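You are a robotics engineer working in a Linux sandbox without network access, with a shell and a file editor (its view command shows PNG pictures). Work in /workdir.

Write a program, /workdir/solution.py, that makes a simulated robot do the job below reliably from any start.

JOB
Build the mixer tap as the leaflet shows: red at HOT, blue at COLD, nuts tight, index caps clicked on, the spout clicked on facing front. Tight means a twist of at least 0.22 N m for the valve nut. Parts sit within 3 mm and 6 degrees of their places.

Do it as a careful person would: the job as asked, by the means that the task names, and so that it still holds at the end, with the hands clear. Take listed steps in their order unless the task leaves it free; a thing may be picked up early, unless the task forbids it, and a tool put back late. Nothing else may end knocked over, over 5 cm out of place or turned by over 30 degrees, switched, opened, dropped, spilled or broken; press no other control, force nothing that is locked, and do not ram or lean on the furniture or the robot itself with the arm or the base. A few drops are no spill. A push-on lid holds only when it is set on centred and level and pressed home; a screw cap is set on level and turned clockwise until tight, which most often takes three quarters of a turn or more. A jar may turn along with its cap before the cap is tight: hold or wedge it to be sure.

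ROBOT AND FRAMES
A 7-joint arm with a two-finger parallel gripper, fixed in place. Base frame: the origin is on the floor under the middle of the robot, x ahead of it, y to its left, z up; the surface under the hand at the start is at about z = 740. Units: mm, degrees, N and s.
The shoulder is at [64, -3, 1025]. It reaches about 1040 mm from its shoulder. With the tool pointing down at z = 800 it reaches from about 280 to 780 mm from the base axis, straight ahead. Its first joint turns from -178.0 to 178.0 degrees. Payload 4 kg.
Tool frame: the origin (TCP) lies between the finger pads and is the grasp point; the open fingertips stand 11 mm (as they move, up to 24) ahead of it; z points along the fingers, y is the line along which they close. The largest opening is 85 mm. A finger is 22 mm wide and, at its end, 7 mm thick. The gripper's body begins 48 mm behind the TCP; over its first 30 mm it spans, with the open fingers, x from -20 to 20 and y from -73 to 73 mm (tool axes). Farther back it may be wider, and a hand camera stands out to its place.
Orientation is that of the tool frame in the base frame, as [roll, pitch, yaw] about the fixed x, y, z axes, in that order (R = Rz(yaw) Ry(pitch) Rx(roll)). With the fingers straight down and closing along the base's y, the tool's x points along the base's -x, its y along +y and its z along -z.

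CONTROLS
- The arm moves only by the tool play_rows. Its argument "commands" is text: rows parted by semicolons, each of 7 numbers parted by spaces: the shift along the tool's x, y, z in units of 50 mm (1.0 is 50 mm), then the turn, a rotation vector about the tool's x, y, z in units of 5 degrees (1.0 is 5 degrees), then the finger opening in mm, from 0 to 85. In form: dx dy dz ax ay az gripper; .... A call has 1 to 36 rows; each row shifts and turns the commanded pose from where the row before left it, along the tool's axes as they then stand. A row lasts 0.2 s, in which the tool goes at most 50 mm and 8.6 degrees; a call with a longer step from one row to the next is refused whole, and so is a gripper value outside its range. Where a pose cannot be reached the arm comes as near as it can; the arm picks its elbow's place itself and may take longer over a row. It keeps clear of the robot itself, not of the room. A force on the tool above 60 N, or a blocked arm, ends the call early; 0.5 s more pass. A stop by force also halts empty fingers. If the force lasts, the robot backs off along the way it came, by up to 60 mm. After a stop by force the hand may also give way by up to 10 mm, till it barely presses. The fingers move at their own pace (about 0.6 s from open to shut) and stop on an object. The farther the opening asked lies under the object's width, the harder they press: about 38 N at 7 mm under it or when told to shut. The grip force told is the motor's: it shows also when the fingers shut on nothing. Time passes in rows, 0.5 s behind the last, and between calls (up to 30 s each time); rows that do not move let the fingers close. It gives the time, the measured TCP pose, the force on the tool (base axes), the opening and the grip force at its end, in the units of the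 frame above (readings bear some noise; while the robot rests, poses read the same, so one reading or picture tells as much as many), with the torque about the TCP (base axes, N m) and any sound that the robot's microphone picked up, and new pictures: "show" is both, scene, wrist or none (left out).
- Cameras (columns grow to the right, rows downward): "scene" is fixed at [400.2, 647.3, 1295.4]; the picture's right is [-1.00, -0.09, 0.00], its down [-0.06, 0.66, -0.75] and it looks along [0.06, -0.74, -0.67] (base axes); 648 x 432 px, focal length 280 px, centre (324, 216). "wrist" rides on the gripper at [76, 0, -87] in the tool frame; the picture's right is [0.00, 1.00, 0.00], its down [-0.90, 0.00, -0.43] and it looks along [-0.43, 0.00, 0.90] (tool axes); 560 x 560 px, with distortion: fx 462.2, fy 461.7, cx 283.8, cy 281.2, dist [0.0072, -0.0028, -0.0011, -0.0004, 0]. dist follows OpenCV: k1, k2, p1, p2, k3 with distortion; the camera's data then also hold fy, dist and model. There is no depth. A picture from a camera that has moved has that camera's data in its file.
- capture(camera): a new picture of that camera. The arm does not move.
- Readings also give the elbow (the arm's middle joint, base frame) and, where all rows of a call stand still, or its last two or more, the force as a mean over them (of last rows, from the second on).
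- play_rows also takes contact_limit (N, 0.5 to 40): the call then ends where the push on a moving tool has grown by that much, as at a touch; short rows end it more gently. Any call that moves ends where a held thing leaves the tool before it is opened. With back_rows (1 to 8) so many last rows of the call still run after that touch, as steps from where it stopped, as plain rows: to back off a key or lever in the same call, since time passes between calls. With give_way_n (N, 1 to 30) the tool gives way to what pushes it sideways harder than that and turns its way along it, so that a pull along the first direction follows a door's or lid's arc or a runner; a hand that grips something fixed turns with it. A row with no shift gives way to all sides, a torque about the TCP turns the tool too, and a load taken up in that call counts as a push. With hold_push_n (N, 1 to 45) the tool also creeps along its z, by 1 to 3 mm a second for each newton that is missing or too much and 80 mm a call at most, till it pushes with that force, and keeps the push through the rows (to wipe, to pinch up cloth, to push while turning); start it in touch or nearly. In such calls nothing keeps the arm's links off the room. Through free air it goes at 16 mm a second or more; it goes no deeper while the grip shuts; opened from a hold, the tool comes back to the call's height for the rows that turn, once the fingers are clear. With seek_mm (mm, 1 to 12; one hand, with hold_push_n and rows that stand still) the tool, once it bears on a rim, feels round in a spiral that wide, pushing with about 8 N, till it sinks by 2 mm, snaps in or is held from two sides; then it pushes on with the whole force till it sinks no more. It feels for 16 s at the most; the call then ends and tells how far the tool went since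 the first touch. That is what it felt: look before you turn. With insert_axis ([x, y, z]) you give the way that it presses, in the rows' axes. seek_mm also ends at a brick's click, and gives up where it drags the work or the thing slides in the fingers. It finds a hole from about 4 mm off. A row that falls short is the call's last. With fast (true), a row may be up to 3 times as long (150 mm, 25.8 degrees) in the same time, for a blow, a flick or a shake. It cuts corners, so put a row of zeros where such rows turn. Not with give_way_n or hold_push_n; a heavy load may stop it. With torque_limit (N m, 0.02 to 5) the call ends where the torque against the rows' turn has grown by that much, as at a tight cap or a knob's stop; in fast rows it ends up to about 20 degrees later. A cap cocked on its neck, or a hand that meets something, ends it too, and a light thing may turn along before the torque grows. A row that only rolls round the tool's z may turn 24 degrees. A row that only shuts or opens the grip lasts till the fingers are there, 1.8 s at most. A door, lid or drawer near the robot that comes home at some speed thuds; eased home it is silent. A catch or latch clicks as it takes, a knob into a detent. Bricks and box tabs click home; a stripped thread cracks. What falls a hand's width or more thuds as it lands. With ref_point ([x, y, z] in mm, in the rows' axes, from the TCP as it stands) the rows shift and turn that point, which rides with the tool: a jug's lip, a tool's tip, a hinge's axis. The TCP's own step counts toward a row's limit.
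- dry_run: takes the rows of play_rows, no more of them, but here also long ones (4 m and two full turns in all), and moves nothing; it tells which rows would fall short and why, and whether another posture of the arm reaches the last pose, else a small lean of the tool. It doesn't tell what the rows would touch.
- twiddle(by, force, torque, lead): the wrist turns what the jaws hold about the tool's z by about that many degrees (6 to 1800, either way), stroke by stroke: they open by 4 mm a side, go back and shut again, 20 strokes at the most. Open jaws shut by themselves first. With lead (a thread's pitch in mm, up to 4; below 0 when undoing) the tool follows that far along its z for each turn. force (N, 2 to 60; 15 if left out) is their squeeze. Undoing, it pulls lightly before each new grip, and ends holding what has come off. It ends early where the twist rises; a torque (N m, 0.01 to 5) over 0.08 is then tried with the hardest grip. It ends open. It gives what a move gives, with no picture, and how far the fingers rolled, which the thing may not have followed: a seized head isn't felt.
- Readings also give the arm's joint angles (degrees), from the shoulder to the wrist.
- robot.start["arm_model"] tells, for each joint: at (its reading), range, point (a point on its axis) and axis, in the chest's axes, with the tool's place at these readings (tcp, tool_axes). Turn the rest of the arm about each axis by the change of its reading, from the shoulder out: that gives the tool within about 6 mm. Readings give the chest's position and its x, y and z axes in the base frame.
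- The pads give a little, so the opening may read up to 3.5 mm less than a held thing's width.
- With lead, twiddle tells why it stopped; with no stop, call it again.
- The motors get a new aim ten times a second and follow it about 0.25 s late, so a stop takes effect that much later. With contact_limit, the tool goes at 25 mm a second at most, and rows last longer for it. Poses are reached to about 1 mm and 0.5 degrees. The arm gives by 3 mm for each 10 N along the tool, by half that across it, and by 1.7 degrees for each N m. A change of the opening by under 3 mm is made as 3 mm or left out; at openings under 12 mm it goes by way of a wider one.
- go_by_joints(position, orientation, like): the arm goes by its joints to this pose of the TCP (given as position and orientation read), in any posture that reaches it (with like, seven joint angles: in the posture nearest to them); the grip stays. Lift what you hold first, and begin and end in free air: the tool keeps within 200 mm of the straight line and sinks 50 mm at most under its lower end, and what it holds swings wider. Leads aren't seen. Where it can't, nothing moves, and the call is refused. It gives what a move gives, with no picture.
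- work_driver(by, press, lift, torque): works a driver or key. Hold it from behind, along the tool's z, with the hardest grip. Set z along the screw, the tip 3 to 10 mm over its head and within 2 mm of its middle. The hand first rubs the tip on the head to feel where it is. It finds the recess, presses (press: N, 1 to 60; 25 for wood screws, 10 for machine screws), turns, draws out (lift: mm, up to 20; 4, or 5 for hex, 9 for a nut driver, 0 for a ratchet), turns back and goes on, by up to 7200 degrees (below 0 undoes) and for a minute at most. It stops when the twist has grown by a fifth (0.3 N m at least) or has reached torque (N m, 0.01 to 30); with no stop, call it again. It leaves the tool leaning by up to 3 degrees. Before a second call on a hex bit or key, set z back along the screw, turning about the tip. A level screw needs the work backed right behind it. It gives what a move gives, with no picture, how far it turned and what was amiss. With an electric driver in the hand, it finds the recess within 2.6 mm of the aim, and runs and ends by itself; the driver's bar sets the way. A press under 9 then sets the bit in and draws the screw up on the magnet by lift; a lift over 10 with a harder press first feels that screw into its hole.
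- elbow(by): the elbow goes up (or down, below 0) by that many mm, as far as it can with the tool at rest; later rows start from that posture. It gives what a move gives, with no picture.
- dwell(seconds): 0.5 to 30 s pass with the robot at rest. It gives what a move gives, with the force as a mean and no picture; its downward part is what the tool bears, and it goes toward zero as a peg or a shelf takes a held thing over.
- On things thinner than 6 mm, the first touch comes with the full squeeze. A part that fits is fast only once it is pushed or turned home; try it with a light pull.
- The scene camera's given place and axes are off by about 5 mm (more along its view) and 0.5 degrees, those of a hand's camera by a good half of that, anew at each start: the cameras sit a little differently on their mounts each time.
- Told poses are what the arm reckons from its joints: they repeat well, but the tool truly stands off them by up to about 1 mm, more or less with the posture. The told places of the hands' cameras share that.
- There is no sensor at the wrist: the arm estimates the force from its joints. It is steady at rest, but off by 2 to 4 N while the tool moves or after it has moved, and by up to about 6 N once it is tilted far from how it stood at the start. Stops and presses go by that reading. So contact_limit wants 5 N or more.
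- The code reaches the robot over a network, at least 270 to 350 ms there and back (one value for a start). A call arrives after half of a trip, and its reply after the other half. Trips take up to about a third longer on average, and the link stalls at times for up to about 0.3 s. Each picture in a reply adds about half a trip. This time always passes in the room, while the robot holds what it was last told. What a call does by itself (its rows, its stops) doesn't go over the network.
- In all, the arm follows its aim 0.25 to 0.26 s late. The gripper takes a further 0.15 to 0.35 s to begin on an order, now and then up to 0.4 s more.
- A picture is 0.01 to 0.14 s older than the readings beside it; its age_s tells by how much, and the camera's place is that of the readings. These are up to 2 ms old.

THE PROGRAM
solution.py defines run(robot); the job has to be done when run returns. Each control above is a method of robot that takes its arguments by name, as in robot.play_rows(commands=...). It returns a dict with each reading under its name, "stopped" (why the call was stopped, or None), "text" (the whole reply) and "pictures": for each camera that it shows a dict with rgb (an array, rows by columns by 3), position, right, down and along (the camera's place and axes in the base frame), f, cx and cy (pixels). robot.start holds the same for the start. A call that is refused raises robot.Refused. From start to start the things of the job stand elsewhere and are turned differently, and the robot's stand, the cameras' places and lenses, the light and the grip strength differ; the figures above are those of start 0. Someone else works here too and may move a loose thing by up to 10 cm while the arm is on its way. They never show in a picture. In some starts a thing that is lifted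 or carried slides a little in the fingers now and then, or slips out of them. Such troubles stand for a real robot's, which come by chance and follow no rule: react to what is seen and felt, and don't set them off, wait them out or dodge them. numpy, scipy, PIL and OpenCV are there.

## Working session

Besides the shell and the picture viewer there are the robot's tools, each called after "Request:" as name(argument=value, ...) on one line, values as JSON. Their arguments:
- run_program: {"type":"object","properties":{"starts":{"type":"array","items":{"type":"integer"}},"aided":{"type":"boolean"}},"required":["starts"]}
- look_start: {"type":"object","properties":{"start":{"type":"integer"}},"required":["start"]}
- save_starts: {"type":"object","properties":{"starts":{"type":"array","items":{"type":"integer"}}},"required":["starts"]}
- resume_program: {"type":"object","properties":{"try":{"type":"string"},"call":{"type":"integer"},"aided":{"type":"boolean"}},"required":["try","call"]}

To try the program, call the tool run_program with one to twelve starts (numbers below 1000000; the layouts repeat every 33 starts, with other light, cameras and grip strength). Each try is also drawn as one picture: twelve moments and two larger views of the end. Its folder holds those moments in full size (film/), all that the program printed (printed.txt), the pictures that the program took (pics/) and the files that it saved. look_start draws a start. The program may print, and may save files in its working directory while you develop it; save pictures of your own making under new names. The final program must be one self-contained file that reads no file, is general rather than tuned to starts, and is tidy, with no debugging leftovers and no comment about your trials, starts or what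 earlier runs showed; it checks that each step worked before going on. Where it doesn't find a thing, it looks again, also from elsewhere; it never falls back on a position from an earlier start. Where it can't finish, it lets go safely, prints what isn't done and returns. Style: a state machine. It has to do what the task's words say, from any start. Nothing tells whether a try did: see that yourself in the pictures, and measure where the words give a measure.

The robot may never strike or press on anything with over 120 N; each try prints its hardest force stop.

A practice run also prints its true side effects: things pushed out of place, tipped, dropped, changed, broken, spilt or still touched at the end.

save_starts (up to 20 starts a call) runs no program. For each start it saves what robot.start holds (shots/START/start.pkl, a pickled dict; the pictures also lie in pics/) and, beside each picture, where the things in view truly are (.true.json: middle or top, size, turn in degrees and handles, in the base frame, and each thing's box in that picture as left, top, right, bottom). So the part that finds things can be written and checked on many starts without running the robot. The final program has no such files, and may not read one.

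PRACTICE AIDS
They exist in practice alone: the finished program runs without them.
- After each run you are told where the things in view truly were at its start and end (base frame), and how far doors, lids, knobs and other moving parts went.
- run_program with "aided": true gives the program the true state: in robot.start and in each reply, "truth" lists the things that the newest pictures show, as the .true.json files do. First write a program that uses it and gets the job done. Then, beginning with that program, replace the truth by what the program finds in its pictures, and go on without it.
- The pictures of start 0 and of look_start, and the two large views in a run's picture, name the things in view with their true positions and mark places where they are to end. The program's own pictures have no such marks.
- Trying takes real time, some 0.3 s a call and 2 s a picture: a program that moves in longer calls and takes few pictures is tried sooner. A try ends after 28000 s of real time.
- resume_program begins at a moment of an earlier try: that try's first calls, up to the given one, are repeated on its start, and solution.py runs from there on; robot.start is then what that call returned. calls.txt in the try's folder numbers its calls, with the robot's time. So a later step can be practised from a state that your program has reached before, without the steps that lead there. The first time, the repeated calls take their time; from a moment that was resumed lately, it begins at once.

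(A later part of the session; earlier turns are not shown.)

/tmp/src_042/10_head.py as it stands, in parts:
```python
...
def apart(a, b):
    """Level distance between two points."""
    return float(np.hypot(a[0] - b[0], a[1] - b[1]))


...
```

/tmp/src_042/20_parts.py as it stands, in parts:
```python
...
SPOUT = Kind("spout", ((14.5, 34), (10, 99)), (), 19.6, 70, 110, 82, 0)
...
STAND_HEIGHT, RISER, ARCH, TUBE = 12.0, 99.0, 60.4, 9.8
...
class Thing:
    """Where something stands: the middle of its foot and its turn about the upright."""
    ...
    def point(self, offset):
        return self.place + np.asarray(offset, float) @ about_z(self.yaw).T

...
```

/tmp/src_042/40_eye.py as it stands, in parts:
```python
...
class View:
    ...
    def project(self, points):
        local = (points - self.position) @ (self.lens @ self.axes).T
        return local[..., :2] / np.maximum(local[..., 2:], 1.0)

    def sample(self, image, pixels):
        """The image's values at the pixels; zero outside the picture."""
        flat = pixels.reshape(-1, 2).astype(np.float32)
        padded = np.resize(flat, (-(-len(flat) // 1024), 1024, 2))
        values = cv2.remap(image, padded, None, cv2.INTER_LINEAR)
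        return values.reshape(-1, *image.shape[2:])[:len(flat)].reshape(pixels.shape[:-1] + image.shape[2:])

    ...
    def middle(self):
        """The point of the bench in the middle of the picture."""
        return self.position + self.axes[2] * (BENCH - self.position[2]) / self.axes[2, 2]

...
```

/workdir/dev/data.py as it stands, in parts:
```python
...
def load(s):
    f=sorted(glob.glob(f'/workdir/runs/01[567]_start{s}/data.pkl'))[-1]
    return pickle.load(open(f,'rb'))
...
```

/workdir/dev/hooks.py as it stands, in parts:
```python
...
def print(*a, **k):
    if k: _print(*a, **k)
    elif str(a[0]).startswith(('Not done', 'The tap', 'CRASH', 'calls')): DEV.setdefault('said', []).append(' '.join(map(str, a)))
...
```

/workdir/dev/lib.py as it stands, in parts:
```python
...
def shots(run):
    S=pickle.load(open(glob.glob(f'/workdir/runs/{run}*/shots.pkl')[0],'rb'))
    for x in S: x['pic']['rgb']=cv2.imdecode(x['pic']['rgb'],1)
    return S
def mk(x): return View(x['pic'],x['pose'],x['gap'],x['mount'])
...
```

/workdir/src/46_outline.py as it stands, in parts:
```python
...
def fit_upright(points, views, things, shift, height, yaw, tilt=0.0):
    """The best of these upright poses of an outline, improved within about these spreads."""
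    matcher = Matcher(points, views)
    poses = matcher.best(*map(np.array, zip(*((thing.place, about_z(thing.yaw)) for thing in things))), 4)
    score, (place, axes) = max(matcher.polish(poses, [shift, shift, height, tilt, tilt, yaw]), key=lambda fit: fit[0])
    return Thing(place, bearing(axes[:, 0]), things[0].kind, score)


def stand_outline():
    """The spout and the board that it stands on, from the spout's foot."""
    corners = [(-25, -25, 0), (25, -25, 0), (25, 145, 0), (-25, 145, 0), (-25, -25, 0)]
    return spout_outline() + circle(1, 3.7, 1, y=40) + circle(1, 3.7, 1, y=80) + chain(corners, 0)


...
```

```bash
cd /workdir; grep -n -m1 -B32 -A8 "^SETBACK" runs/045_start328/log.txt | cut -c1-280
```

```text
75-   #67 play t151  aim [436.0, -4.1, 792.4] at [436.1, -4.3, 792.6] [179.9, -0.1, -0.5] F [-0.2, 1.2, 0.3] T [-0.15, -0.07, 0.07] g 9.6 q3 0 
76-   #68 play t152  aim [436.0, -4.1, 792.4] at [436.1, -4.3, 792.6] [179.9, -0.1, -0.5] F [-0.1, 1.3, 0.3] T [-0.15, -0.04, 0.08] g 9.6 q3 0 
77-   #69 play t155  aim [436.0, -4.1, 792.4] at [435.9, -4.1, 837.3] [179.9, -0.1, -0.5] F [0.3, 1.3, -1.0] T [-0.1, 0.1, -0.01] g 9.6 q3 0 
78-CARRY red valve hot
79-   #70 play t159 {'contact_limit': 14.0} aim [436.0, -4.1, 837.4] at [436.0, -4.0, 915.4] [179.9, -0.1, -0.5] F [0.0, 0.5, -1.3] T [0.01, -0.06, -0.04] g 9.6 q3 -0 
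80-   #71 go_b t162  aim [600.6, 58.5, 915.0] at [600.9, 58.9, 914.7] [-180.0, -0.1, 6.0] F [0.2, -1.7, -1.5] T [0.29, 0.05, 0.04] g 9.6 q3 -2 
81-   #72 play t163 {'contact_limit': 14.0} aim [600.6, 58.5, 915.0] at [600.6, 58.9, 902.9] [-180.0, -0.1, 5.9] F [0.8, 0.2, -0.9] T [0.08, 0.15, 0.16] g 9.6 q3 -2 
82-FIT red valve hot
83-   #73 play t171 {'contact_limit': 10.0} aim [600.6, 58.5, 903.2] at [600.5, 59.1, 846.6] [-180.0, -0.1, 5.9] F [0.6, -0.1, 0.0] T [0.05, 0.23, 0.11] g 9.6 q3 -0 stopped in row 34: TOUCH
84-RELEASE red valve hot
85-   #74 play t172  aim [600.6, 58.5, 846.6] at [600.6, 59.1, 846.6] [-180.0, -0.1, 5.9] F [0.6, -0.2, -0.2] T [0.05, 0.21, 0.1] g 9.6 q3 -0 
86-   #75 play t174  aim [600.6, 58.5, 846.6] at [600.6, 59.1, 846.6] [-180.0, -0.1, 5.9] F [0.7, 0.0, 0.0] T [0.02, 0.2, 0.11] g 29.6 q3 -0 
87-   #76 play t177  aim [600.6, 58.5, 846.6] at [600.6, 58.8, 921.9] [-180.0, -0.1, 5.9] F [0.1, 0.3, -1.5] T [-0.04, 0.07, 0.01] g 30.1 q3 -0 
88-CHECK red valve hot
89-   #77 play t178  aim [600.6, 58.5, 921.6] at [600.5, 58.7, 921.7] [-180.0, -0.1, 5.9] F [0.1, 0.3, -1.6] T [-0.03, 0.07, 0.01] g 0.0 q3 -0 
90-   #78 play t180 {'contact_limit': 10.0} aim [600.6, 58.5, 921.6] at [600.0, 58.5, 892.7] [-180.0, -0.1, 5.9] F [-1.3, 0.0, 0.5] T [0.01, -0.21, 0.16] g 0.0 q3 -0 
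91-   #79 play t184 {'contact_limit': 10.0} aim [600.4, 58.5, 892.7] at [600.8, 58.6, 880.0] [-180.0, -0.1, 5.9] F [0.9, 0.4, 1.1] T [-0.12, 0.28, 0.03] g 0.0 q3 -0 stopped in row 11: TOUCH
92-   #80 play t186  aim [600.4, 58.5, 880.1] at [600.4, 58.4, 921.7] [-180.0, -0.1, 5.9] F [-0.6, -0.4, -1.7] T [0.18, 0.03, -0.1] g 0.0 q3 -0 
93-ADVANCE red valve hot
94-CHOOSE blue valve cold
95-APPROACH blue valve cold part [789.7, -186.5, 740.0] yaw 0 lean 8 head 5
96-   #81 play t188  aim [600.4, 58.5, 921.7] at [600.4, 58.4, 921.5] [-180.0, -0.1, 5.9] F [-0.5, -0.4, -1.7] T [0.18, 0.04, -0.1] g 30.1 q3 -0 
97-   #82 play t190 {'contact_limit': 14.0} aim [600.4, 58.5, 921.7] at [600.3, 58.6, 960.0] [-180.0, -0.1, 5.9] F [0.0, 1.4, -1.2] T [-0.23, 0.06, 0.03] g 30.1 q3 -0 
98-   #83 go_b t194  aim [778.5, -187.5, 960.0] at [778.8, -188.2, 959.3] [178.6, -11.6, 5.3] F [0.7, -0.4, 0.1] T [0.07, 0.18, 0.09] g 30.1 q3 -0 
99-   #84 play t199 {'contact_limit': 14.0} aim [778.5, -187.5, 960.0] at [778.3, -187.8, 867.8] [-179.9, -8.1, 5.1] F [-0.9, -0.6, 0.7] T [0.07, -0.01, 0.11] g 30.1 q3 -0 
100-   #85 capture 29
101-GRASP blue valve cold part [789.7, -185.7, 740.0] yaw 0 lean 8 head 5
102-   #86 play t202 {'contact_limit': 14.0} aim [778.5, -187.5, 868.0] at [781.9, -186.2, 838.0] [-179.9, -8.1, 5.1] F [0.3, 1.6, 1.0] T [-0.12, 0.05, 0.08] g 30.1 q3 -0 
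103-   #87 play t204 {'contact_limit': 14.0} aim [782.7, -186.3, 838.3] at [788.4, -185.6, 793.8] [-179.9, -8.1, 5.1] F [0.0, 0.0, 0.3] T [-0.03, 0.08, 0.09] g 30.1 q3 -0 
104-   #88 play t206  aim [789.0, -185.8, 793.7] at [788.4, -185.5, 794.0] [-179.9, -8.1, 5.1] F [-0.1, 0.4, 0.1] T [-0.03, 0.07, 0.07] g 9.9 q3 -0 
105-   #89 play t207  aim [789.0, -185.8, 793.7] at [788.4, -185.6, 793.9] [-179.9, -8.2, 5.1] F [0.0, 0.5, 0.1] T [-0.05, 0.08, 0.08] g 9.9 q3 -0 
106-   #90 play t209  aim [789.0, -185.8, 793.7] at [788.4, -185.7, 838.3] [-179.9, -8.2, 5.1] F [-0.3, -0.1, -0.6] T [0.06, -0.1, 0.0] g 0.0 q3 -0 stopped in row 8: the held thing left the tool; the commanded pose is now the measured one
107:SETBACK blue valve cold it slipped out of the fingers
108-COUNT_SETBACK blue valve cold it slipped out of the fingers
109-WITHDRAW blue valve cold
110-   #91 play t211  aim [788.4, -185.7, 838.3] at [788.5, -185.7, 838.5] [-179.9, -8.2, 5.1] F [0.5, -0.1, -0.2] T [0.03, 0.02, -0.01] g 14.1 q3 -0 
111-   #92 play t213  aim [788.4, -185.7, 838.3] at [781.2, -186.7, 887.6] [-179.9, -8.2, 5.1] F [-0.1, 1.0, -1.9] T [-0.04, -0.12, 0.01] g 14.1 q3 -0 
112-SEARCH blue valve cold
113-   #93 play t215  aim [781.3, -186.4, 887.8] at [781.1, -186.7, 887.2] [-179.9, -8.2, 5.1] F [0.1, 1.1, -2.0] T [-0.06, -0.1, 0.0] g 84.8 q3 -0 
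114-   #94 go_b t220  aim [448.9, 278.3, 1078.8] at [448.5, 278.2, 1078.8] [-179.8, -25.4, 35.5] F [1.2, 0.3, -0.1] T [0.16, -0.07, 0.15] g 84.8 q3 -3 
115-   #95 capture 30
```

```bash
cd /workdir; L=runs/045_start323/log.txt; n=$(grep -n "^CHOOSE spout" $L | head -1 | cut -d: -f1); sed -n "$n,\$p" $L | grep -v "capture\|^COUNT" | awk '/^SEARCH|^EXAMINE/{skip=1; print; next} /^[A-Z]/{skip=0} !(skip && /^   #/)' | head -52 | cut -c1-330; grep -n "   tap" $L | cut -c1-700
```

```text
CHOOSE spout collar middle
APPROACH spout collar middle part [809.1, -286.6, 740.0] yaw 0 lean 16 head -21
   #450 play t1113  aim [600.1, -81.0, 908.3] at [600.0, -80.7, 908.0] [179.9, -0.1, -54.2] F [1.9, -0.1, -0.4] T [-0.1, 0.21, -0.02] g 57.5 q3 2 
   #451 play t1116 {'contact_limit': 14.0} aim [600.1, -81.0, 908.3] at [599.7, -80.6, 960.1] [179.9, -0.1, -54.2] F [1.3, 1.6, -1.3] T [-0.27, 0.17, -0.05] g 57.5 q3 2 
   #452 go_b t1120  aim [789.0, -278.9, 945.0] at [789.2, -278.6, 945.7] [179.9, -16.1, -20.8] F [1.1, 1.5, 1.4] T [-0.4, 0.15, -0.18] g 57.5 q3 -2 
   #453 play t1126 {'contact_limit': 14.0} aim [789.0, -278.9, 945.0] at [788.6, -278.5, 838.7] [179.9, -16.0, -20.9] F [1.6, -0.1, 1.9] T [-0.14, 0.12, 0.05] g 57.5 q3 -2 
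GRASP spout collar middle part [809.1, -287.1, 740.0] yaw 0 lean 16 head -21
   #455 play t1129 {'contact_limit': 14.0} aim [789.0, -278.9, 839.1] at [796.5, -281.9, 809.9] [179.9, -16.1, -20.9] F [0.8, -1.8, -0.5] T [-0.01, 0.02, 0.07] g 57.5 q3 -2 
   #456 play t1131 {'contact_limit': 14.0} aim [796.7, -282.3, 810.3] at [807.7, -286.4, 766.2] [179.9, -16.0, -20.9] F [0.8, -0.6, 0.8] T [0.07, 0.07, 0.11] g 57.5 q3 -2 
   #457 play t1134  aim [808.3, -286.8, 767.0] at [807.8, -286.3, 766.4] [179.9, -16.0, -20.9] F [0.9, -0.8, 1.0] T [0.1, 0.12, 0.11] g 43.9 q3 -2 
   #458 play t1135  aim [808.3, -286.8, 767.0] at [807.8, -286.3, 766.4] [179.9, -16.0, -20.9] F [0.8, -0.8, 0.9] T [0.1, 0.12, 0.11] g 43.9 q3 -2 
   #459 play t1137  aim [808.3, -286.8, 767.0] at [808.0, -286.8, 811.3] [179.9, -16.0, -20.9] F [1.7, 0.8, -1.4] T [-0.16, 0.11, 0.07] g 43.9 q3 -2 
CARRY spout collar middle
   #460 play t1145 {'contact_limit': 14.0} aim [808.3, -286.8, 812.0] at [807.9, -286.1, 974.3] [-179.9, -22.1, -20.9] F [0.0, 0.0, 1.7] T [-0.15, 0.05, -0.06] g 43.9 q3 -2 
   #461 go_b t1150  aim [599.5, -79.5, 975.0] at [599.9, -79.3, 975.2] [-180.0, -15.8, -66.9] F [0.7, -1.7, 1.6] T [0.32, 0.02, 0.0] g 43.9 q3 1 
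   #462 play t1154 {'contact_limit': 14.0} aim [599.5, -79.5, 975.0] at [599.4, -79.6, 892.4] [180.0, -15.8, -66.8] F [2.5, -0.1, -0.4] T [-0.11, 0.27, -0.06] g 43.9 q3 2 
FIT spout collar middle
   #463 play t1162 {'contact_limit': 10.0} aim [599.5, -79.5, 892.9] at [600.1, -80.3, 834.7] [180.0, -15.9, -66.8] F [-0.1, 1.9, 3.8] T [-0.1, 0.06, 0.09] g 43.9 q3 3 stopped in row 32: TOUCH
RELEASE spout collar middle
   #464 play t1163  aim [599.5, -79.5, 834.8] at [600.1, -80.2, 834.7] [180.0, -15.9, -66.8] F [-0.1, 1.4, 3.7] T [-0.1, 0.06, 0.08] g 43.9 q3 3 
   #465 play t1164  aim [599.5, -79.5, 834.7] at [600.1, -80.2, 834.8] [180.0, -15.9, -66.8] F [0.3, 1.3, 3.6] T [-0.1, 0.07, 0.08] g 58.0 q3 3 
   #466 play t1167  aim [599.5, -79.5, 834.7] at [591.4, -61.9, 906.8] [180.0, -15.9, -66.8] F [-0.8, 0.1, 0.5] T [-0.13, -0.23, -0.01] g 58.0 q3 2 
CHECK spout collar middle
   #467 go_b t1170  aim [600.1, -81.0, 908.1] at [600.1, -80.7, 907.6] [-179.9, -0.1, -54.1] F [-0.7, 0.4, 1.2] T [-0.09, -0.3, -0.03] g 58.0 q3 0 
   #468 play t1172  aim [600.1, -81.0, 908.1] at [600.0, -80.4, 908.6] [-180.0, -0.1, -54.1] F [-0.6, 0.4, 1.1] T [-0.02, -0.29, 0.0] g 28.1 q3 0 
   #469 play t1175 {'contact_limit': 10.0} aim [600.1, -81.0, 908.1] at [600.1, -80.6, 857.9] [-180.0, -0.1, -54.1] F [1.7, -0.6, 2.9] T [-0.05, 0.04, 0.1] g 28.1 q3 0 
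   #470 play t1178 {'contact_limit': 10.0} aim [600.1, -81.0, 857.9] at [600.7, -80.4, 845.4] [-180.0, 0.0, -54.1] F [1.2, -0.4, 0.8] T [-0.01, 0.19, 0.1] g 28.1 q3 0 stopped in row 12: TOUCH
   #471 play t1180  aim [600.1, -81.0, 845.3] at [600.0, -80.8, 908.2] [-179.9, -0.1, -54.1] F [1.3, -0.2, -0.2] T [0.01, -0.01, 0.04] g 28.1 q3 1 
ADVANCE spout collar middle
CHOOSE spout middle
EXAMINE spout middle
   suspects [([730.4, -89.0, 842.0], 0, 0.0)]
PICK_UP spout middle
   fallen [725.9, -207.6, 841.5] axis [0.01, -0.03, 1.0] S 0.04
   #480 play t1217  aim [699.7, -132.8, 1214.9] at [699.4, -132.4, 1215.5] [179.7, -25.4, -11.7] F [2.1, -1.8, 1.0] T [0.22, 0.2, -0.01] g 33.6 q3 2 
   #481 go_b t1224  aim [653.7, -90.3, 911.2] at [653.8, -90.0, 911.4] [-177.5, -50.6, -0.7] F [-0.6, -1.8, 0.0] T [-0.06, -0.16, 0.19] g 33.6 q3 1 
   #482 play t1226 {'contact_limit': 14.0} aim [653.7, -90.3, 911.2] at [682.8, -88.9, 887.2] [-177.6, -50.5, -0.6] F [0.0, -1.7, 1.5] T [-0.14, -0.01, 0.28] g 33.6 q3 2 
   #483 play t1229 {'contact_limit': 10.0} aim [682.6, -89.0, 887.4] at [711.8, -87.7, 863.5] [-177.6, -50.5, -0.6] F [-1.3, -1.6, 3.0] T [-0.05, 0.15, -0.03] g 33.6 q3 2 
   #484 play t1231  aim [711.5, -87.7, 863.5] at [711.7, -86.4, 863.8] [-176.1, -50.6, -1.6] F [-1.8, 0.2, 2.3] T [0.59, -0.14, 0.29] g 24.4 q3 1 
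SETBACK spout middle the fingers closed to 24 mm, not on it
WITHDRAW spout middle
   #485 play t1233  aim [711.5, -87.7, 863.5] at [711.3, -87.8, 863.3] [-177.2, -50.5, -0.8] F [-0.2, -0.3, -0.2] T [-0.18, -0.17, 0.04] g 38.4 q3 2 
   #486 play t1235  aim [711.5, -87.7, 863.5] at [672.8, -89.1, 895.7] [-177.2, -50.6, -0.8] F [0.6, -1.4, 2.8] T [0.02, 0.42, 0.16] g 38.4 q3 0 
SEARCH spout middle
CHOOSE spout middle
EXAMINE spout middle
   suspects [([730.4, -89.0, 842.0], 0, 0.0)]
EXAMINE spout middle
   suspects []
SETBACK spout middle it is nowhere to be seen
WITHDRAW spout middle
   #499 play t1278  aim [699.7, -132.8, 1214.9] at [699.8, -133.2, 1215.5] [-179.9, -25.4, -12.0] F [0.4, -0.8, -0.2] T [-0.02, -0.02, 0.22] g 84.9 q3 3 
56:   tap [603.1, -82.8, 740.0] 0.25 [0.0, 0.0, 0.0, 0.0, 0.0, 0.0] [('spout', [730.4, -89.0], np.float32(0.1))]
70:   tap [600.1, -81.0, 740.2] 0.01 [-2.0, 2.0, 6.7, 0.2, 0.2, -0.0] [('red index cap', [503.6, 68.9], 1.78), ('blue index cap', [594.3, -324.0], 1.7), ('valve nut', [679.2, -290.3], 1.53), ('bearing ring', [765.7, 5.3], 1.46), ('valve nut', [499.2, 143.3], 1.33), ('red valve', [700.5, 113.2], 1.21), ('cross handle', [571.2, -450.9], 1.16), ('valve shroud', [353.6, 81.9], 1.14), ('cross handle', [648.2, 297.4], 1.12), ('valve shroud', [487.2, -92.7], 1.03), ('spout collar', [809.3, -287.0], 1.02), ('blue valve', [493.3, -349.2], 0.91), ('spout', [730.4, -89.0], np.float32(0.1))]
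```

```bash
cd /workdir; L=runs/045_start328/log.txt; n=$(grep -n "^CHOOSE valve nut cold" $L | head -1 | cut -d: -f1); sed -n "$n,\$p" $L | grep -v "capture\|^COUNT" | awk '/^SEARCH|^EXAMINE/{skip=1; print; next} /^[A-Z]/{skip=0} !(skip && /^   #/)' | head -42 | cut -c1-300; grep -E "^(PICK_UP|DRAG|GRASP)|fallen" $L | cut -c1-150 | tail -20
```

```text
CHOOSE valve nut cold
APPROACH valve nut cold part [732.7, 186.4, 740.0] yaw 0 lean 0 head 41
   #355 play t902  aim [600.4, 58.5, 908.6] at [600.3, 58.5, 908.7] [-179.8, -0.2, 6.2] F [-0.1, 1.2, -1.5] T [-0.16, 0.08, -0.08] g 54.7 q3 -1 
   #356 go_b t905  aim [732.7, 186.4, 840.3] at [733.0, 186.5, 839.9] [-179.9, 0.0, 41.7] F [-0.4, 0.1, -0.2] T [0.1, 0.0, 0.13] g 54.7 q3 -1 
GRASP valve nut cold part [733.0, 186.2, 740.0] yaw 0 lean 0 head 41
   #358 play t908 {'contact_limit': 14.0} aim [732.7, 186.4, 840.3] at [732.8, 186.1, 809.7] [-179.9, 0.0, 41.6] F [-0.3, 0.3, 1.6] T [-0.03, 0.09, 0.26] g 54.7 q3 -1 
   #359 play t910 {'contact_limit': 14.0} aim [733.0, 186.2, 810.4] at [733.2, 186.1, 764.8] [-179.9, 0.0, 41.6] F [0.1, 0.8, -0.4] T [-0.05, 0.07, 0.15] g 54.7 q3 -1 
   #360 play t913  aim [733.0, 186.2, 765.4] at [733.2, 186.2, 765.3] [-179.9, 0.0, 41.6] F [-0.1, 0.9, -0.4] T [-0.07, 0.04, 0.12] g 40.8 q3 -1 
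   #361 play t914  aim [733.0, 186.2, 765.4] at [733.2, 186.2, 765.2] [-179.9, 0.0, 41.6] F [-0.3, 1.0, -0.4] T [-0.07, 0.02, 0.13] g 40.8 q3 -1 
   #362 play t916  aim [733.0, 186.2, 765.4] at [733.2, 186.4, 810.3] [-179.9, -0.1, 41.6] F [-1.0, 1.8, 0.2] T [-0.26, -0.03, -0.13] g 40.8 q3 -1 
CARRY valve nut cold
   #363 play t922 {'contact_limit': 14.0} aim [733.0, 186.2, 810.4] at [733.4, 186.3, 929.8] [179.1, -1.4, 41.6] F [0.2, 1.1, -1.2] T [-0.19, 0.11, 0.02] g 40.8 q3 -1 
   #364 go_b t925  aim [600.3, -121.6, 915.0] at [689.3, -13.0, 925.6] [179.9, -0.9, 5.9] F [1.2, -0.9, 0.3] T [0.11, 0.26, -0.03] g 22.4 q3 0 heard: thud | stopped: the held thing left the tool; the commanded pose is now the measured one
SETBACK valve nut cold it slipped out of the fingers
WITHDRAW valve nut cold
   #365 play t926  aim [689.3, -13.0, 925.6] at [690.5, -8.7, 925.4] [179.9, -0.9, 6.3] F [-0.3, 1.9, -1.3] T [-0.26, 0.07, 0.0] g 36.8 q3 0 heard: thud
   #366 play t929  aim [689.3, -13.0, 925.6] at [689.1, -8.5, 975.7] [179.9, -0.9, 6.3] F [-0.8, 1.3, -0.9] T [-0.1, 0.03, -0.08] g 36.8 q3 0 
SEARCH valve nut cold
EXAMINE valve nut cold
   suspects []
SETBACK valve nut cold it is nowhere to be seen
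WITHDRAW valve nut cold
   #405 play t1024  aim [599.9, -573.7, 1069.7] at [600.1, -573.3, 1069.7] [-179.9, -34.7, -47.0] F [-0.7, 1.0, -0.3] T [-0.06, -0.04, 0.03] g 85.1 q3 -0 
SEARCH valve nut cold
EXAMINE valve nut cold
   suspects []
SETBACK valve nut cold it is nowhere to be seen
WITHDRAW valve nut cold
   #463 play t1152  aim [679.6, 270.4, 1079.1] at [679.4, 270.8, 1078.8] [180.0, -25.7, 23.4] F [-0.7, 0.5, -0.1] T [-0.05, -0.16, 0.11] g 85.1 q3 -0 
SEARCH valve nut cold
EXAMINE valve nut cold
   suspects []
SETBACK valve nut cold it is nowhere to be seen
WITHDRAW valve nut cold
   #502 play t1246  aim [599.9, -573.7, 1069.7] at [600.0, -572.9, 1069.5] [-179.9, -34.2, -47.0] F [-0.2, 0.8, 1.0] T [0.01, 0.16, -0.08] g 85.1 q3 -1 
SEARCH valve nut cold
EXAMINE valve nut cold
   suspects []
SETBACK valve nut cold it is nowhere to be seen
WITHDRAW valve nut cold
   #542 play t1346  aim [599.9, -573.7, 1069.7] at [599.7, -573.5, 1070.0] [-179.7, -34.4, -47.1] F [-1.0, 0.9, -0.8] T [-0.22, 0.07, 0.04] g 85.1 q3 0 
SEARCH valve nut cold
GRASP red valve hot part [436.0, -4.1, 740.0] yaw 0 lean 0 head -1
GRASP blue valve cold part [789.7, -185.7, 740.0] yaw 0 lean 8 head 5
PICK_UP blue valve cold
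   fallen [792.9, -158.8, 751.3] axis [0.13, 0.99, -0.02] S 0.29
DRAG blue valve cold
PICK_UP blue valve cold
   fallen [784.1, -162.8, 750.9] axis [-0.11, -0.99, 0.03] S 0.15
DRAG blue valve cold
PICK_UP blue valve cold
   fallen [753.8, -234.9, 752.0] axis [0.18, 0.97, -0.15] S 0.29
GRASP blue valve cold part [753.1, -273.6, 740.0] yaw 0 lean 5 head -22
GRASP valve nut hot part [481.0, -212.7, 740.0] yaw 0 lean 0 head -27
GRASP valve nut cold part [733.0, 186.2, 740.0] yaw 0 lean 0 head 41
```

```bash
cd /workdir; L=runs/045_start323/log.txt; sed -n '40,72p' $L | cut -c1-170; grep -n -A24 "#499 play" $L | grep -v capture | cut -c1-200 | tail -16;  grep -A12 "#51[5-9] \|#52[0-2] " $L | grep "#5[12]" | head -9 | cut -c1-420
```

```text
   #38 capture 16
   #39 go_b t68  aim [558.2, 189.3, 1067.5] at [558.0, 189.7, 1067.4] [179.9, -4.6, 20.7] F [2.4, -0.9, 0.4] T [0.16, 0.27, -0.01] g 85.1 q3 -1 
   #40 capture 17
   #41 go_b t71  aim [390.7, 448.8, 1069.7] at [390.2, 448.6, 1069.3] [179.8, -34.3, 53.5] F [2.3, -0.9, 0.2] T [0.09, 0.26, 0.23] g 85.1 q3 -4 
   #42 capture 18
   #43 go_b t74  aim [596.8, 462.6, 1069.7] at [597.1, 462.9, 1069.2] [179.8, -34.5, 41.1] F [1.5, 0.4, 2.6] T [-0.27, 0.29, 0.04] g 85.1 q3 0 
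   #44 capture 19
   #45 go_b t78  aim [753.7, -121.6, 1069.8] at [753.2, -122.1, 1069.2] [179.9, -34.7, -9.6] F [-0.8, -2.1, 0.9] T [0.13, 0.06, 0.26] g 85.1 q3 0 
   #46 go_b t82  aim [404.5, -610.4, 1069.7] at [404.0, -610.5, 1069.5] [-179.8, -34.2, -60.5] F [0.2, -1.3, 1.4] T [0.2, -0.06, 0.11] g 85.1 q3 0 
   #47 capture 20
   #48 go_b t85  aim [610.0, -619.8, 1069.7] at [609.9, -619.6, 1069.3] [-180.0, -34.6, -48.6] F [-2.0, -2.1, 1.5] T [0.17, -0.33, 0.24] g 85.1 q3 0 
   #49 capture 21
   #50 play t88  aim [610.0, -619.8, 1069.7] at [609.8, -619.6, 1069.2] [-179.9, -34.6, -48.6] F [-2.0, -2.1, 1.5] T [0.15, -0.34, 0.23] g 85.1 q3 0 
   #51 go_b t93  aim [591.5, -113.2, 1017.1] at [591.7, -112.9, 1017.0] [-179.8, -46.5, -12.3] F [0.6, -0.7, 0.2] T [-0.04, -0.08, 0.02] g 85.1 q3 -1 
   #52 capture 22
CALIBRATE red valve hot
   tap [603.1, -82.8, 740.0] 0.25 [0.0, 0.0, 0.0, 0.0, 0.0, 0.0] [('spout', [730.4, -89.0], np.float32(0.1))]
   #53 go_b t98  aim [543.1, -83.1, 930.0] at [543.3, -82.8, 929.8] [179.7, -40.1, 0.4] F [0.7, 0.5, 1.8] T [-0.14, 0.02, -0.05] g 85.1 q3 -1 
   #54 capture 23
   #55 go_b t104  aim [603.1, -82.8, 950.0] at [603.0, -82.5, 950.0] [179.7, 0.0, 0.4] F [0.3, 0.3, 1.0] T [-0.03, -0.09, 0.0] g 85.1 q3 -1 
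   #56 capture 24
   #57 go_b t111  aim [603.1, -82.8, 950.0] at [603.3, -82.2, 950.2] [179.9, 0.1, 95.1] F [0.8, 0.9, -0.4] T [-0.15, 0.04, 0.03] g 85.1 q3 -1 
   #58 capture 25
   #59 go_b t113  aim [602.7, 7.2, 900.0] at [602.3, 7.6, 899.5] [180.0, 0.0, 90.5] F [1.9, -0.8, 2.1] T [0.27, 0.23, -0.08] g 85.1 q3 -0 
   #60 capture 26
   #61 go_b t123  aim [603.1, -82.8, 950.0] at [603.3, -82.8, 950.1] [-179.8, 0.1, -94.5] F [1.6, 1.2, 2.3] T [-0.13, 0.18, 0.12] g 85.1 q3 2 
   #62 capture 27
   #63 go_b t126  aim [603.5, -172.8, 900.0] at [603.4, -173.3, 899.7] [180.0, 0.2, -89.9] F [1.2, -0.9, 2.7] T [0.15, 0.14, 0.0] g 85.1 q3 -1 
   #64 capture 28
CHOOSE red valve hot
   tap [600.1, -81.0, 740.2] 0.01 [-2.0, 2.0, 6.7, 0.2, 0.2, -0.0] [('red index cap', [503.6, 68.9], 1.78), ('blue index cap', [594.3, -324.0], 1.7), ('valve nut', [679.2
APPROACH red valve hot part [700.5, 113.2, 740.0] yaw 0 lean 0 head 10
   #65 play t147  aim [603.5, -172.8, 900.0] at [603.4, -173.0, 899.9] [-179.9, 0.1, -89.8] F [1.1, -0.9, 2.6] T [0.16, 0.12, -0.02] g 30.4 q3 -1 
639-EXAMINE spout middle
640-   suspects [([730.4, -89.0, 842.0], 0, 0.0)]
641-   #503 play t1287  aim [593.8, -119.0, 1029.1] at [593.8, -118.9, 1029.0] [179.7, -46.2, -12.5] F [1.3, -0.8, 2.0] T [-0.1, 0.19, -0.1] g 84.9 q3 1 
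642-   #504 go_b t1293  aim [655.0, 0.9, 1089.2] at [655.2, 1.2, 1088.9] [-179.8, -52.2, -62.0] F [-1.0, -1.1, -0.5] T [0.0, -0.31, 0.03] g 84.9 q3 1 
644-   #506 go_b t1300  aim [539.1, -83.7, 970.1] at [538.7, -83.5, 970.8] [-178.1, 1.0, -12.1] F [1.5, 0.5, 0.6] T [-0.14, 0.08, 0.04] g 84.9 q3 0 
645-   #507 go_b t1306  aim [590.3, -214.5, 1089.2] at [590.8, -215.0, 1089.4] [-179.7, -52.4, 28.0] F [1.0, -2.7, 0.5] T [0.08, -0.08, 0.27] g 84.9 q3 -1 
647-   #509 go_b t1313  aim [699.7, -132.8, 1214.9] at [700.0, -132.9, 1215.0] [-179.9, -25.4, -11.8] F [0.4, 0.4, 1.8] T [-0.09, 0.03, 0.03] g 84.9 q3 0 
649-COUNT_SETBACK spout middle it cannot be fitted from where it lies, at a tilt of 2 degrees
650-PICK_UP spout middle
651-   fallen [725.8, -207.3, 842.6] axis [0.01, -0.03, 1.0] S 0.04
652-   #511 play t1324  aim [699.7, -132.8, 1214.9] at [700.0, -133.0, 1215.0] [-179.9, -25.4, -11.8] F [0.3, 0.4, 1.7] T [-0.09, 0.03, 0.02] g 34.0 q3 0 
653-   #512 go_b t1329  aim [767.0, -372.3, 1111.1] at [767.1, -372.1, 1111.0] [121.2, 10.7, 58.7] F [-2.6, -0.5, 1.7] T [0.02, -0.15, 0.21] g 34.0 q3 1 
654-   #513 go_b t1333  aim [654.6, -127.0, 933.8] at [654.2, -126.6, 933.8] [136.3, 41.2, 149.0] F [-0.2, 0.6, 1.8] T [-0.29, 0.05, -0.16] g 34.0 q3 -0 
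655-   #514 play t1336 {'contact_limit': 14.0} aim [654.6, -127.0, 933.8] at [683.2, -113.4, 912.9] [136.3, 41.2, 149.0] F [0.4, -2.7, 2.8] T [-0.07, 0.08, 0.39] g 34.0 q3 -1 
656-   #515 play t1338 {'contact_limit': 10.0} aim [683.2, -114.0, 913.3] at [711.6, -100.7, 893.0] [136.3, 41.2, 149.0] F [-0.4, -2.5, 3.2] T [-0.3, 0.14, 0.42] g 34.0 q3 -2 
657-   #516 play t1340  aim [711.9, -101.0, 892.9] at [711.4, -99.7, 892.6] [135.6, 40.9, 148.7] F [0.5, -0.3, 1.9] T [0.24, -0.02, 0.35] g 23.2 q3 -2 
   #515 play t1338 {'contact_limit': 10.0} aim [683.2, -114.0, 913.3] at [711.6, -100.7, 893.0] [136.3, 41.2, 149.0] F [-0.4, -2.5, 3.2] T [-0.3, 0.14, 0.42] g 34.0 q3 -2 
   #516 play t1340  aim [711.9, -101.0, 892.9] at [711.4, -99.7, 892.6] [135.6, 40.9, 148.7] F [0.5, -0.3, 1.9] T [0.24, -0.02, 0.35] g 23.2 q3 -2 
   #517 play t1343  aim [711.9, -101.0, 892.9] at [711.8, -101.3, 937.7] [136.1, 41.0, 148.9] F [0.3, -0.9, -2.9] T [-0.01, -0.24, 0.04] g 23.2 q3 -2 
   #518 play t1348 {'contact_limit': 14.0} aim [711.9, -101.0, 937.9] at [712.1, -101.3, 1005.5] [136.1, 41.1, 148.9] F [0.1, 0.1, -0.8] T [-0.25, -0.01, 0.01] g 23.2 q3 0 
   #519 play t1357  aim [711.9, -101.0, 1005.0] at [562.3, -253.3, 974.9] [-161.2, 16.8, -109.1] F [1.1, -0.5, -0.1] T [-0.01, 0.38, 0.19] g 23.2 q3 9 
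   #520 play t1363  aim [562.4, -252.7, 975.0] at [450.1, -368.8, 951.5] [-167.4, -28.2, -58.5] F [-0.3, 1.0, -0.2] T [-0.17, 0.11, -0.06] g 23.2 q3 -14 out of reach, approached as far as the arm can: row 28 (row 28: joint 5, 7 at its end (1 is at the shoulder); short by 5.0 mm and 2.0 degrees)
   #521 play t1365  aim [450.1, -368.8, 951.5] at [450.2, -368.7, 951.4] [-167.4, -28.2, -58.5] F [-0.2, 1.1, 0.0] T [-0.15, 0.14, -0.06] g 23.2 q3 -14 out of reach, approached as far as the arm can: row 1 (row 1: joint 5, 7 at its end (1 is at the shoulder); short by 6.0 mm and 2.0 degrees)
   #522 play t1366  aim [450.2, -368.7, 951.4] at [449.6, -368.3, 952.0] [-167.0, -28.7, -58.7] F [-0.4, -0.5, 0.3] T [0.0, 0.18, 0.0] g 23.2 q3 -15 out of reach, approached as far as the arm can: row 1 (row 1: joint 5, 7 at its end (1 is at the shoulder); short by 6.0 mm and 2.0 degrees)
   #523 play t1368  aim [449.6, -368.3, 952.0] at [449.7, -368.4, 952.0] [-167.1, -28.7, -58.7] F [-0.5, -0.4, 0.4] T [0.0, 0.18, 0.0] g 23.2 q3 -15 out of reach, approached as far as the arm can: row 1 (row 1: joint 5, 7 at its end (1 is at the shoulder); short by 5.0 mm and 2.0 degrees)
```

```bash
cd /workdir; export OMP_NUM_THREADS=1 OPENBLAS_NUM_THREADS=1; cat > dev/t47.py <<'E'
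exec(open('/workdir/dev/lib.py').read())
import os,re
runs=[r for p in sys.argv[1:] for r in sorted(glob.glob(f'/workdir/runs/{p}*')) if os.path.exists(r+'/shots.pkl')]
for r in runs:
    S=pickle.load(open(r+'/shots.pkl','rb')); first=next(x for x in S if x['state']=='approach'); tap=Thing(*first['tap']); mount=first['mount']
    def V(x,m): return mk(dict(x,mount=m,pic=dict(x['pic'],rgb=cv2.imdecode(x['pic']['rgb'],1))))
    sv=[x for x in S if x['state']=='survey']; cal=[x for x in S if x['state']=='calibrate']
    right=Thing(tap.point([125,-125,12]),tap.yaw,SPOUT); wrong=Thing(tap.point([125,-4,12]),tap.yaw+180,SPOUT)
    def both(views): return ' %.3f/%.3f'%tuple(fit_upright(stand_outline(),views,[g],1.5,0,0.5).score for g in (right,wrong))
    mid=right.point([0,ARCH,60]); vs=[V(x,mount) for x in sv]; seeing=[v for v in vs if v.sample(v.clear,v.project(mid))]
    near=sorted(seeing,key=lambda v:apart(v.middle(),mid))[:4]
    print(r[-3:],'uncal',both([V(sv[-1],0*mount)]),' cal',both(vs[-1:]),' near4',both(near),' seeing',len(seeing),both(seeing),flush=True)
E
(timeout 560 python dev/t47.py 045 042 > /tmp/o1 2>&1 & timeout 560 python dev/t47.py 044 041 > /tmp/o2 2>&1; wait); cat /tmp/o1 /tmp/o2
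```

```text
320 uncal  0.175/0.121  cal  0.181/0.113  near4  0.136/0.086  seeing 4  0.136/0.086
321 uncal  0.146/0.098  cal  0.211/0.140  near4  0.139/0.082  seeing 6  0.099/0.065
322 uncal  0.134/0.080  cal  0.183/0.106  near4  0.122/0.068  seeing 4  0.122/0.068
323 uncal  0.102/0.102  cal  0.159/0.089  near4  0.103/0.050  seeing 6  0.074/0.045
324 uncal  0.205/0.132  cal  0.200/0.122  near4  0.135/0.076  seeing 4  0.135/0.076
325 uncal  0.158/0.106  cal  0.206/0.131  near4  0.132/0.084  seeing 4  0.132/0.084
326 uncal  0.156/0.117  cal  0.192/0.122  near4  0.132/0.076  seeing 4  0.132/0.076
327 uncal  0.100/0.064  cal  0.200/0.123  near4  0.116/0.071  seeing 4  0.116/0.071
328 uncal  0.173/0.093  cal  0.175/0.108  near4  0.093/0.055  seeing 7  0.074/0.052
329 uncal  0.189/0.127  cal  0.197/0.128  near4  0.135/0.079  seeing 4  0.135/0.079
255 uncal  0.196/0.117  cal  0.205/0.130  near4  0.130/0.070  seeing 5  0.103/0.061
256 uncal  0.185/0.110  cal  0.187/0.111  near4  0.130/0.072  seeing 5  0.106/0.062
257 uncal  0.146/0.098  cal  0.165/0.090  near4  0.094/0.059  seeing 6  0.084/0.051
258 uncal  0.177/0.141  cal  0.203/0.134  near4  0.135/0.083  seeing 4  0.135/0.083
259 uncal  0.183/0.102  cal  0.182/0.095  near4  0.112/0.067  seeing 4  0.112/0.067
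260 uncal  0.151/0.104  cal  0.196/0.130  near4  0.151/0.102  seeing 4  0.151/0.102
261 uncal  0.126/0.080  cal  0.185/0.106  near4  0.117/0.068  seeing 4  0.117/0.068
262 uncal  0.171/0.118  cal  0.188/0.121  near4  0.131/0.081  seeing 5  0.110/0.069
263 uncal  0.135/0.124  cal  0.193/0.117  near4  0.125/0.081  seeing 4  0.125/0.081
284 uncal  0.193/0.122  cal  0.193/0.117  near4  0.122/0.089  seeing 5  0.106/0.080
310 uncal  0.176/0.120  cal  0.195/0.129  near4  0.109/0.070  seeing 5  0.094/0.061
311 uncal  0.191/0.128  cal  0.208/0.134  near4  0.116/0.080  seeing 6  0.102/0.069
312 uncal  0.153/0.100  cal  0.162/0.094  near4  0.110/0.061  seeing 5  0.085/0.051
313 uncal  0.187/0.134  cal  0.219/0.146  near4  0.158/0.097  seeing 4  0.158/0.097
314 uncal  0.164/0.095  cal  0.169/0.098  near4  0.096/0.051  seeing 5  0.098/0.051
315 uncal  0.164/0.128  cal  0.204/0.138  near4  0.140/0.089  seeing 5  0.123/0.083
316 uncal  0.166/0.122  cal  0.193/0.117  near4  0.144/0.082  seeing 4  0.144/0.082
317 uncal  0.197/0.112  cal  0.197/0.113  near4  0.136/0.076  seeing 5  0.115/0.073
318 uncal  0.127/0.084  cal  0.213/0.137  near4  0.152/0.087  seeing 4  0.152/0.087
319 uncal  0.186/0.139  cal  0.222/0.154  near4  0.114/0.085  seeing 5  0.127/0.094
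243 uncal  0.187/0.121  cal  0.202/0.125  near4  0.142/0.088  seeing 4  0.142/0.088
244 uncal  0.173/0.129  cal  0.200/0.132  near4  0.117/0.082  seeing 5  0.098/0.071
245 uncal  0.201/0.126  cal  0.206/0.127  near4  0.122/0.075  seeing 6  0.105/0.066
246 uncal  0.156/0.111  cal  0.187/0.130  near4  0.134/0.091  seeing 6  0.098/0.076
247 uncal  0.149/0.110  cal  0.176/0.102  near4  0.121/0.069  seeing 4  0.121/0.069
248 uncal  0.128/0.084  cal  0.177/0.097  near4  0.101/0.054  seeing 6  0.067/0.041
249 uncal  0.126/0.073  cal  0.170/0.108  near4  0.086/0.051  seeing 6  0.077/0.046
250 uncal  0.198/0.136  cal  0.209/0.137  near4  0.148/0.086  seeing 4  0.148/0.086
252 uncal  0.174/0.106  cal  0.215/0.137  near4  0.151/0.093  seeing 4  0.151/0.093
253 uncal  0.149/0.127  cal  0.206/0.128  near4  0.125/0.067  seeing 4  0.125/0.067
254 uncal  0.149/0.100  cal  0.169/0.088  near4  0.128/0.083  seeing 4  0.128/0.083
```

```bash
cd /workdir; python - <<'E'
import glob,re,collections
want={'red valve':1,'blue valve':1,'valve nut':2,'valve shroud':2,'cross handle':2,'red index cap':1,'blue index cap':1,'bearing ring':1,'spout collar':1,'spout':1}
low=[];n=0
for f in sorted(glob.glob('runs/0[34]*/log.txt')):
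    if f<'runs/034': continue
    L=[l for l in open(f) if l.startswith('   tap')]
    if len(L)<2: continue
    P=re.findall(r"\('([a-z ]+)', (\[.*?\]), (?:np.float32\()?([\d.]+)",L[1]); c=collections.Counter(p[0] for p in P); n+=1
    for k in want:
        if c[k]!=want[k]: print(f[5:17],k,[(p[1],p[2]) for p in P if p[0]==k])
    low.append(min((float(p[2]),p[0]) for p in P if p[0]!='spout'))
print(n,sorted(low)[:15])
E
```

```text
045_start329 cross handle [('[-261.9, -400.8]', '1.09'), ('[223.9, -356.0]', '1.05'), ('[206.1, -709.9]', '0.43')]
91 [(0.43, 'cross handle'), (0.57, 'cross handle'), (0.65, 'cross handle'), (0.73, 'valve shroud'), (0.75, 'cross handle'), (0.76, 'blue valve'), (0.76, 'valve shroud'), (0.78, 'valve shroud'), (0.79, 'valve shroud'), (0.8, 'valve shroud'), (0.81, 'cross handle'), (0.81, 'cross handle'), (0.81, 'cross handle'), (0.81, 'red valve'), (0.82, 'cross handle')]
```

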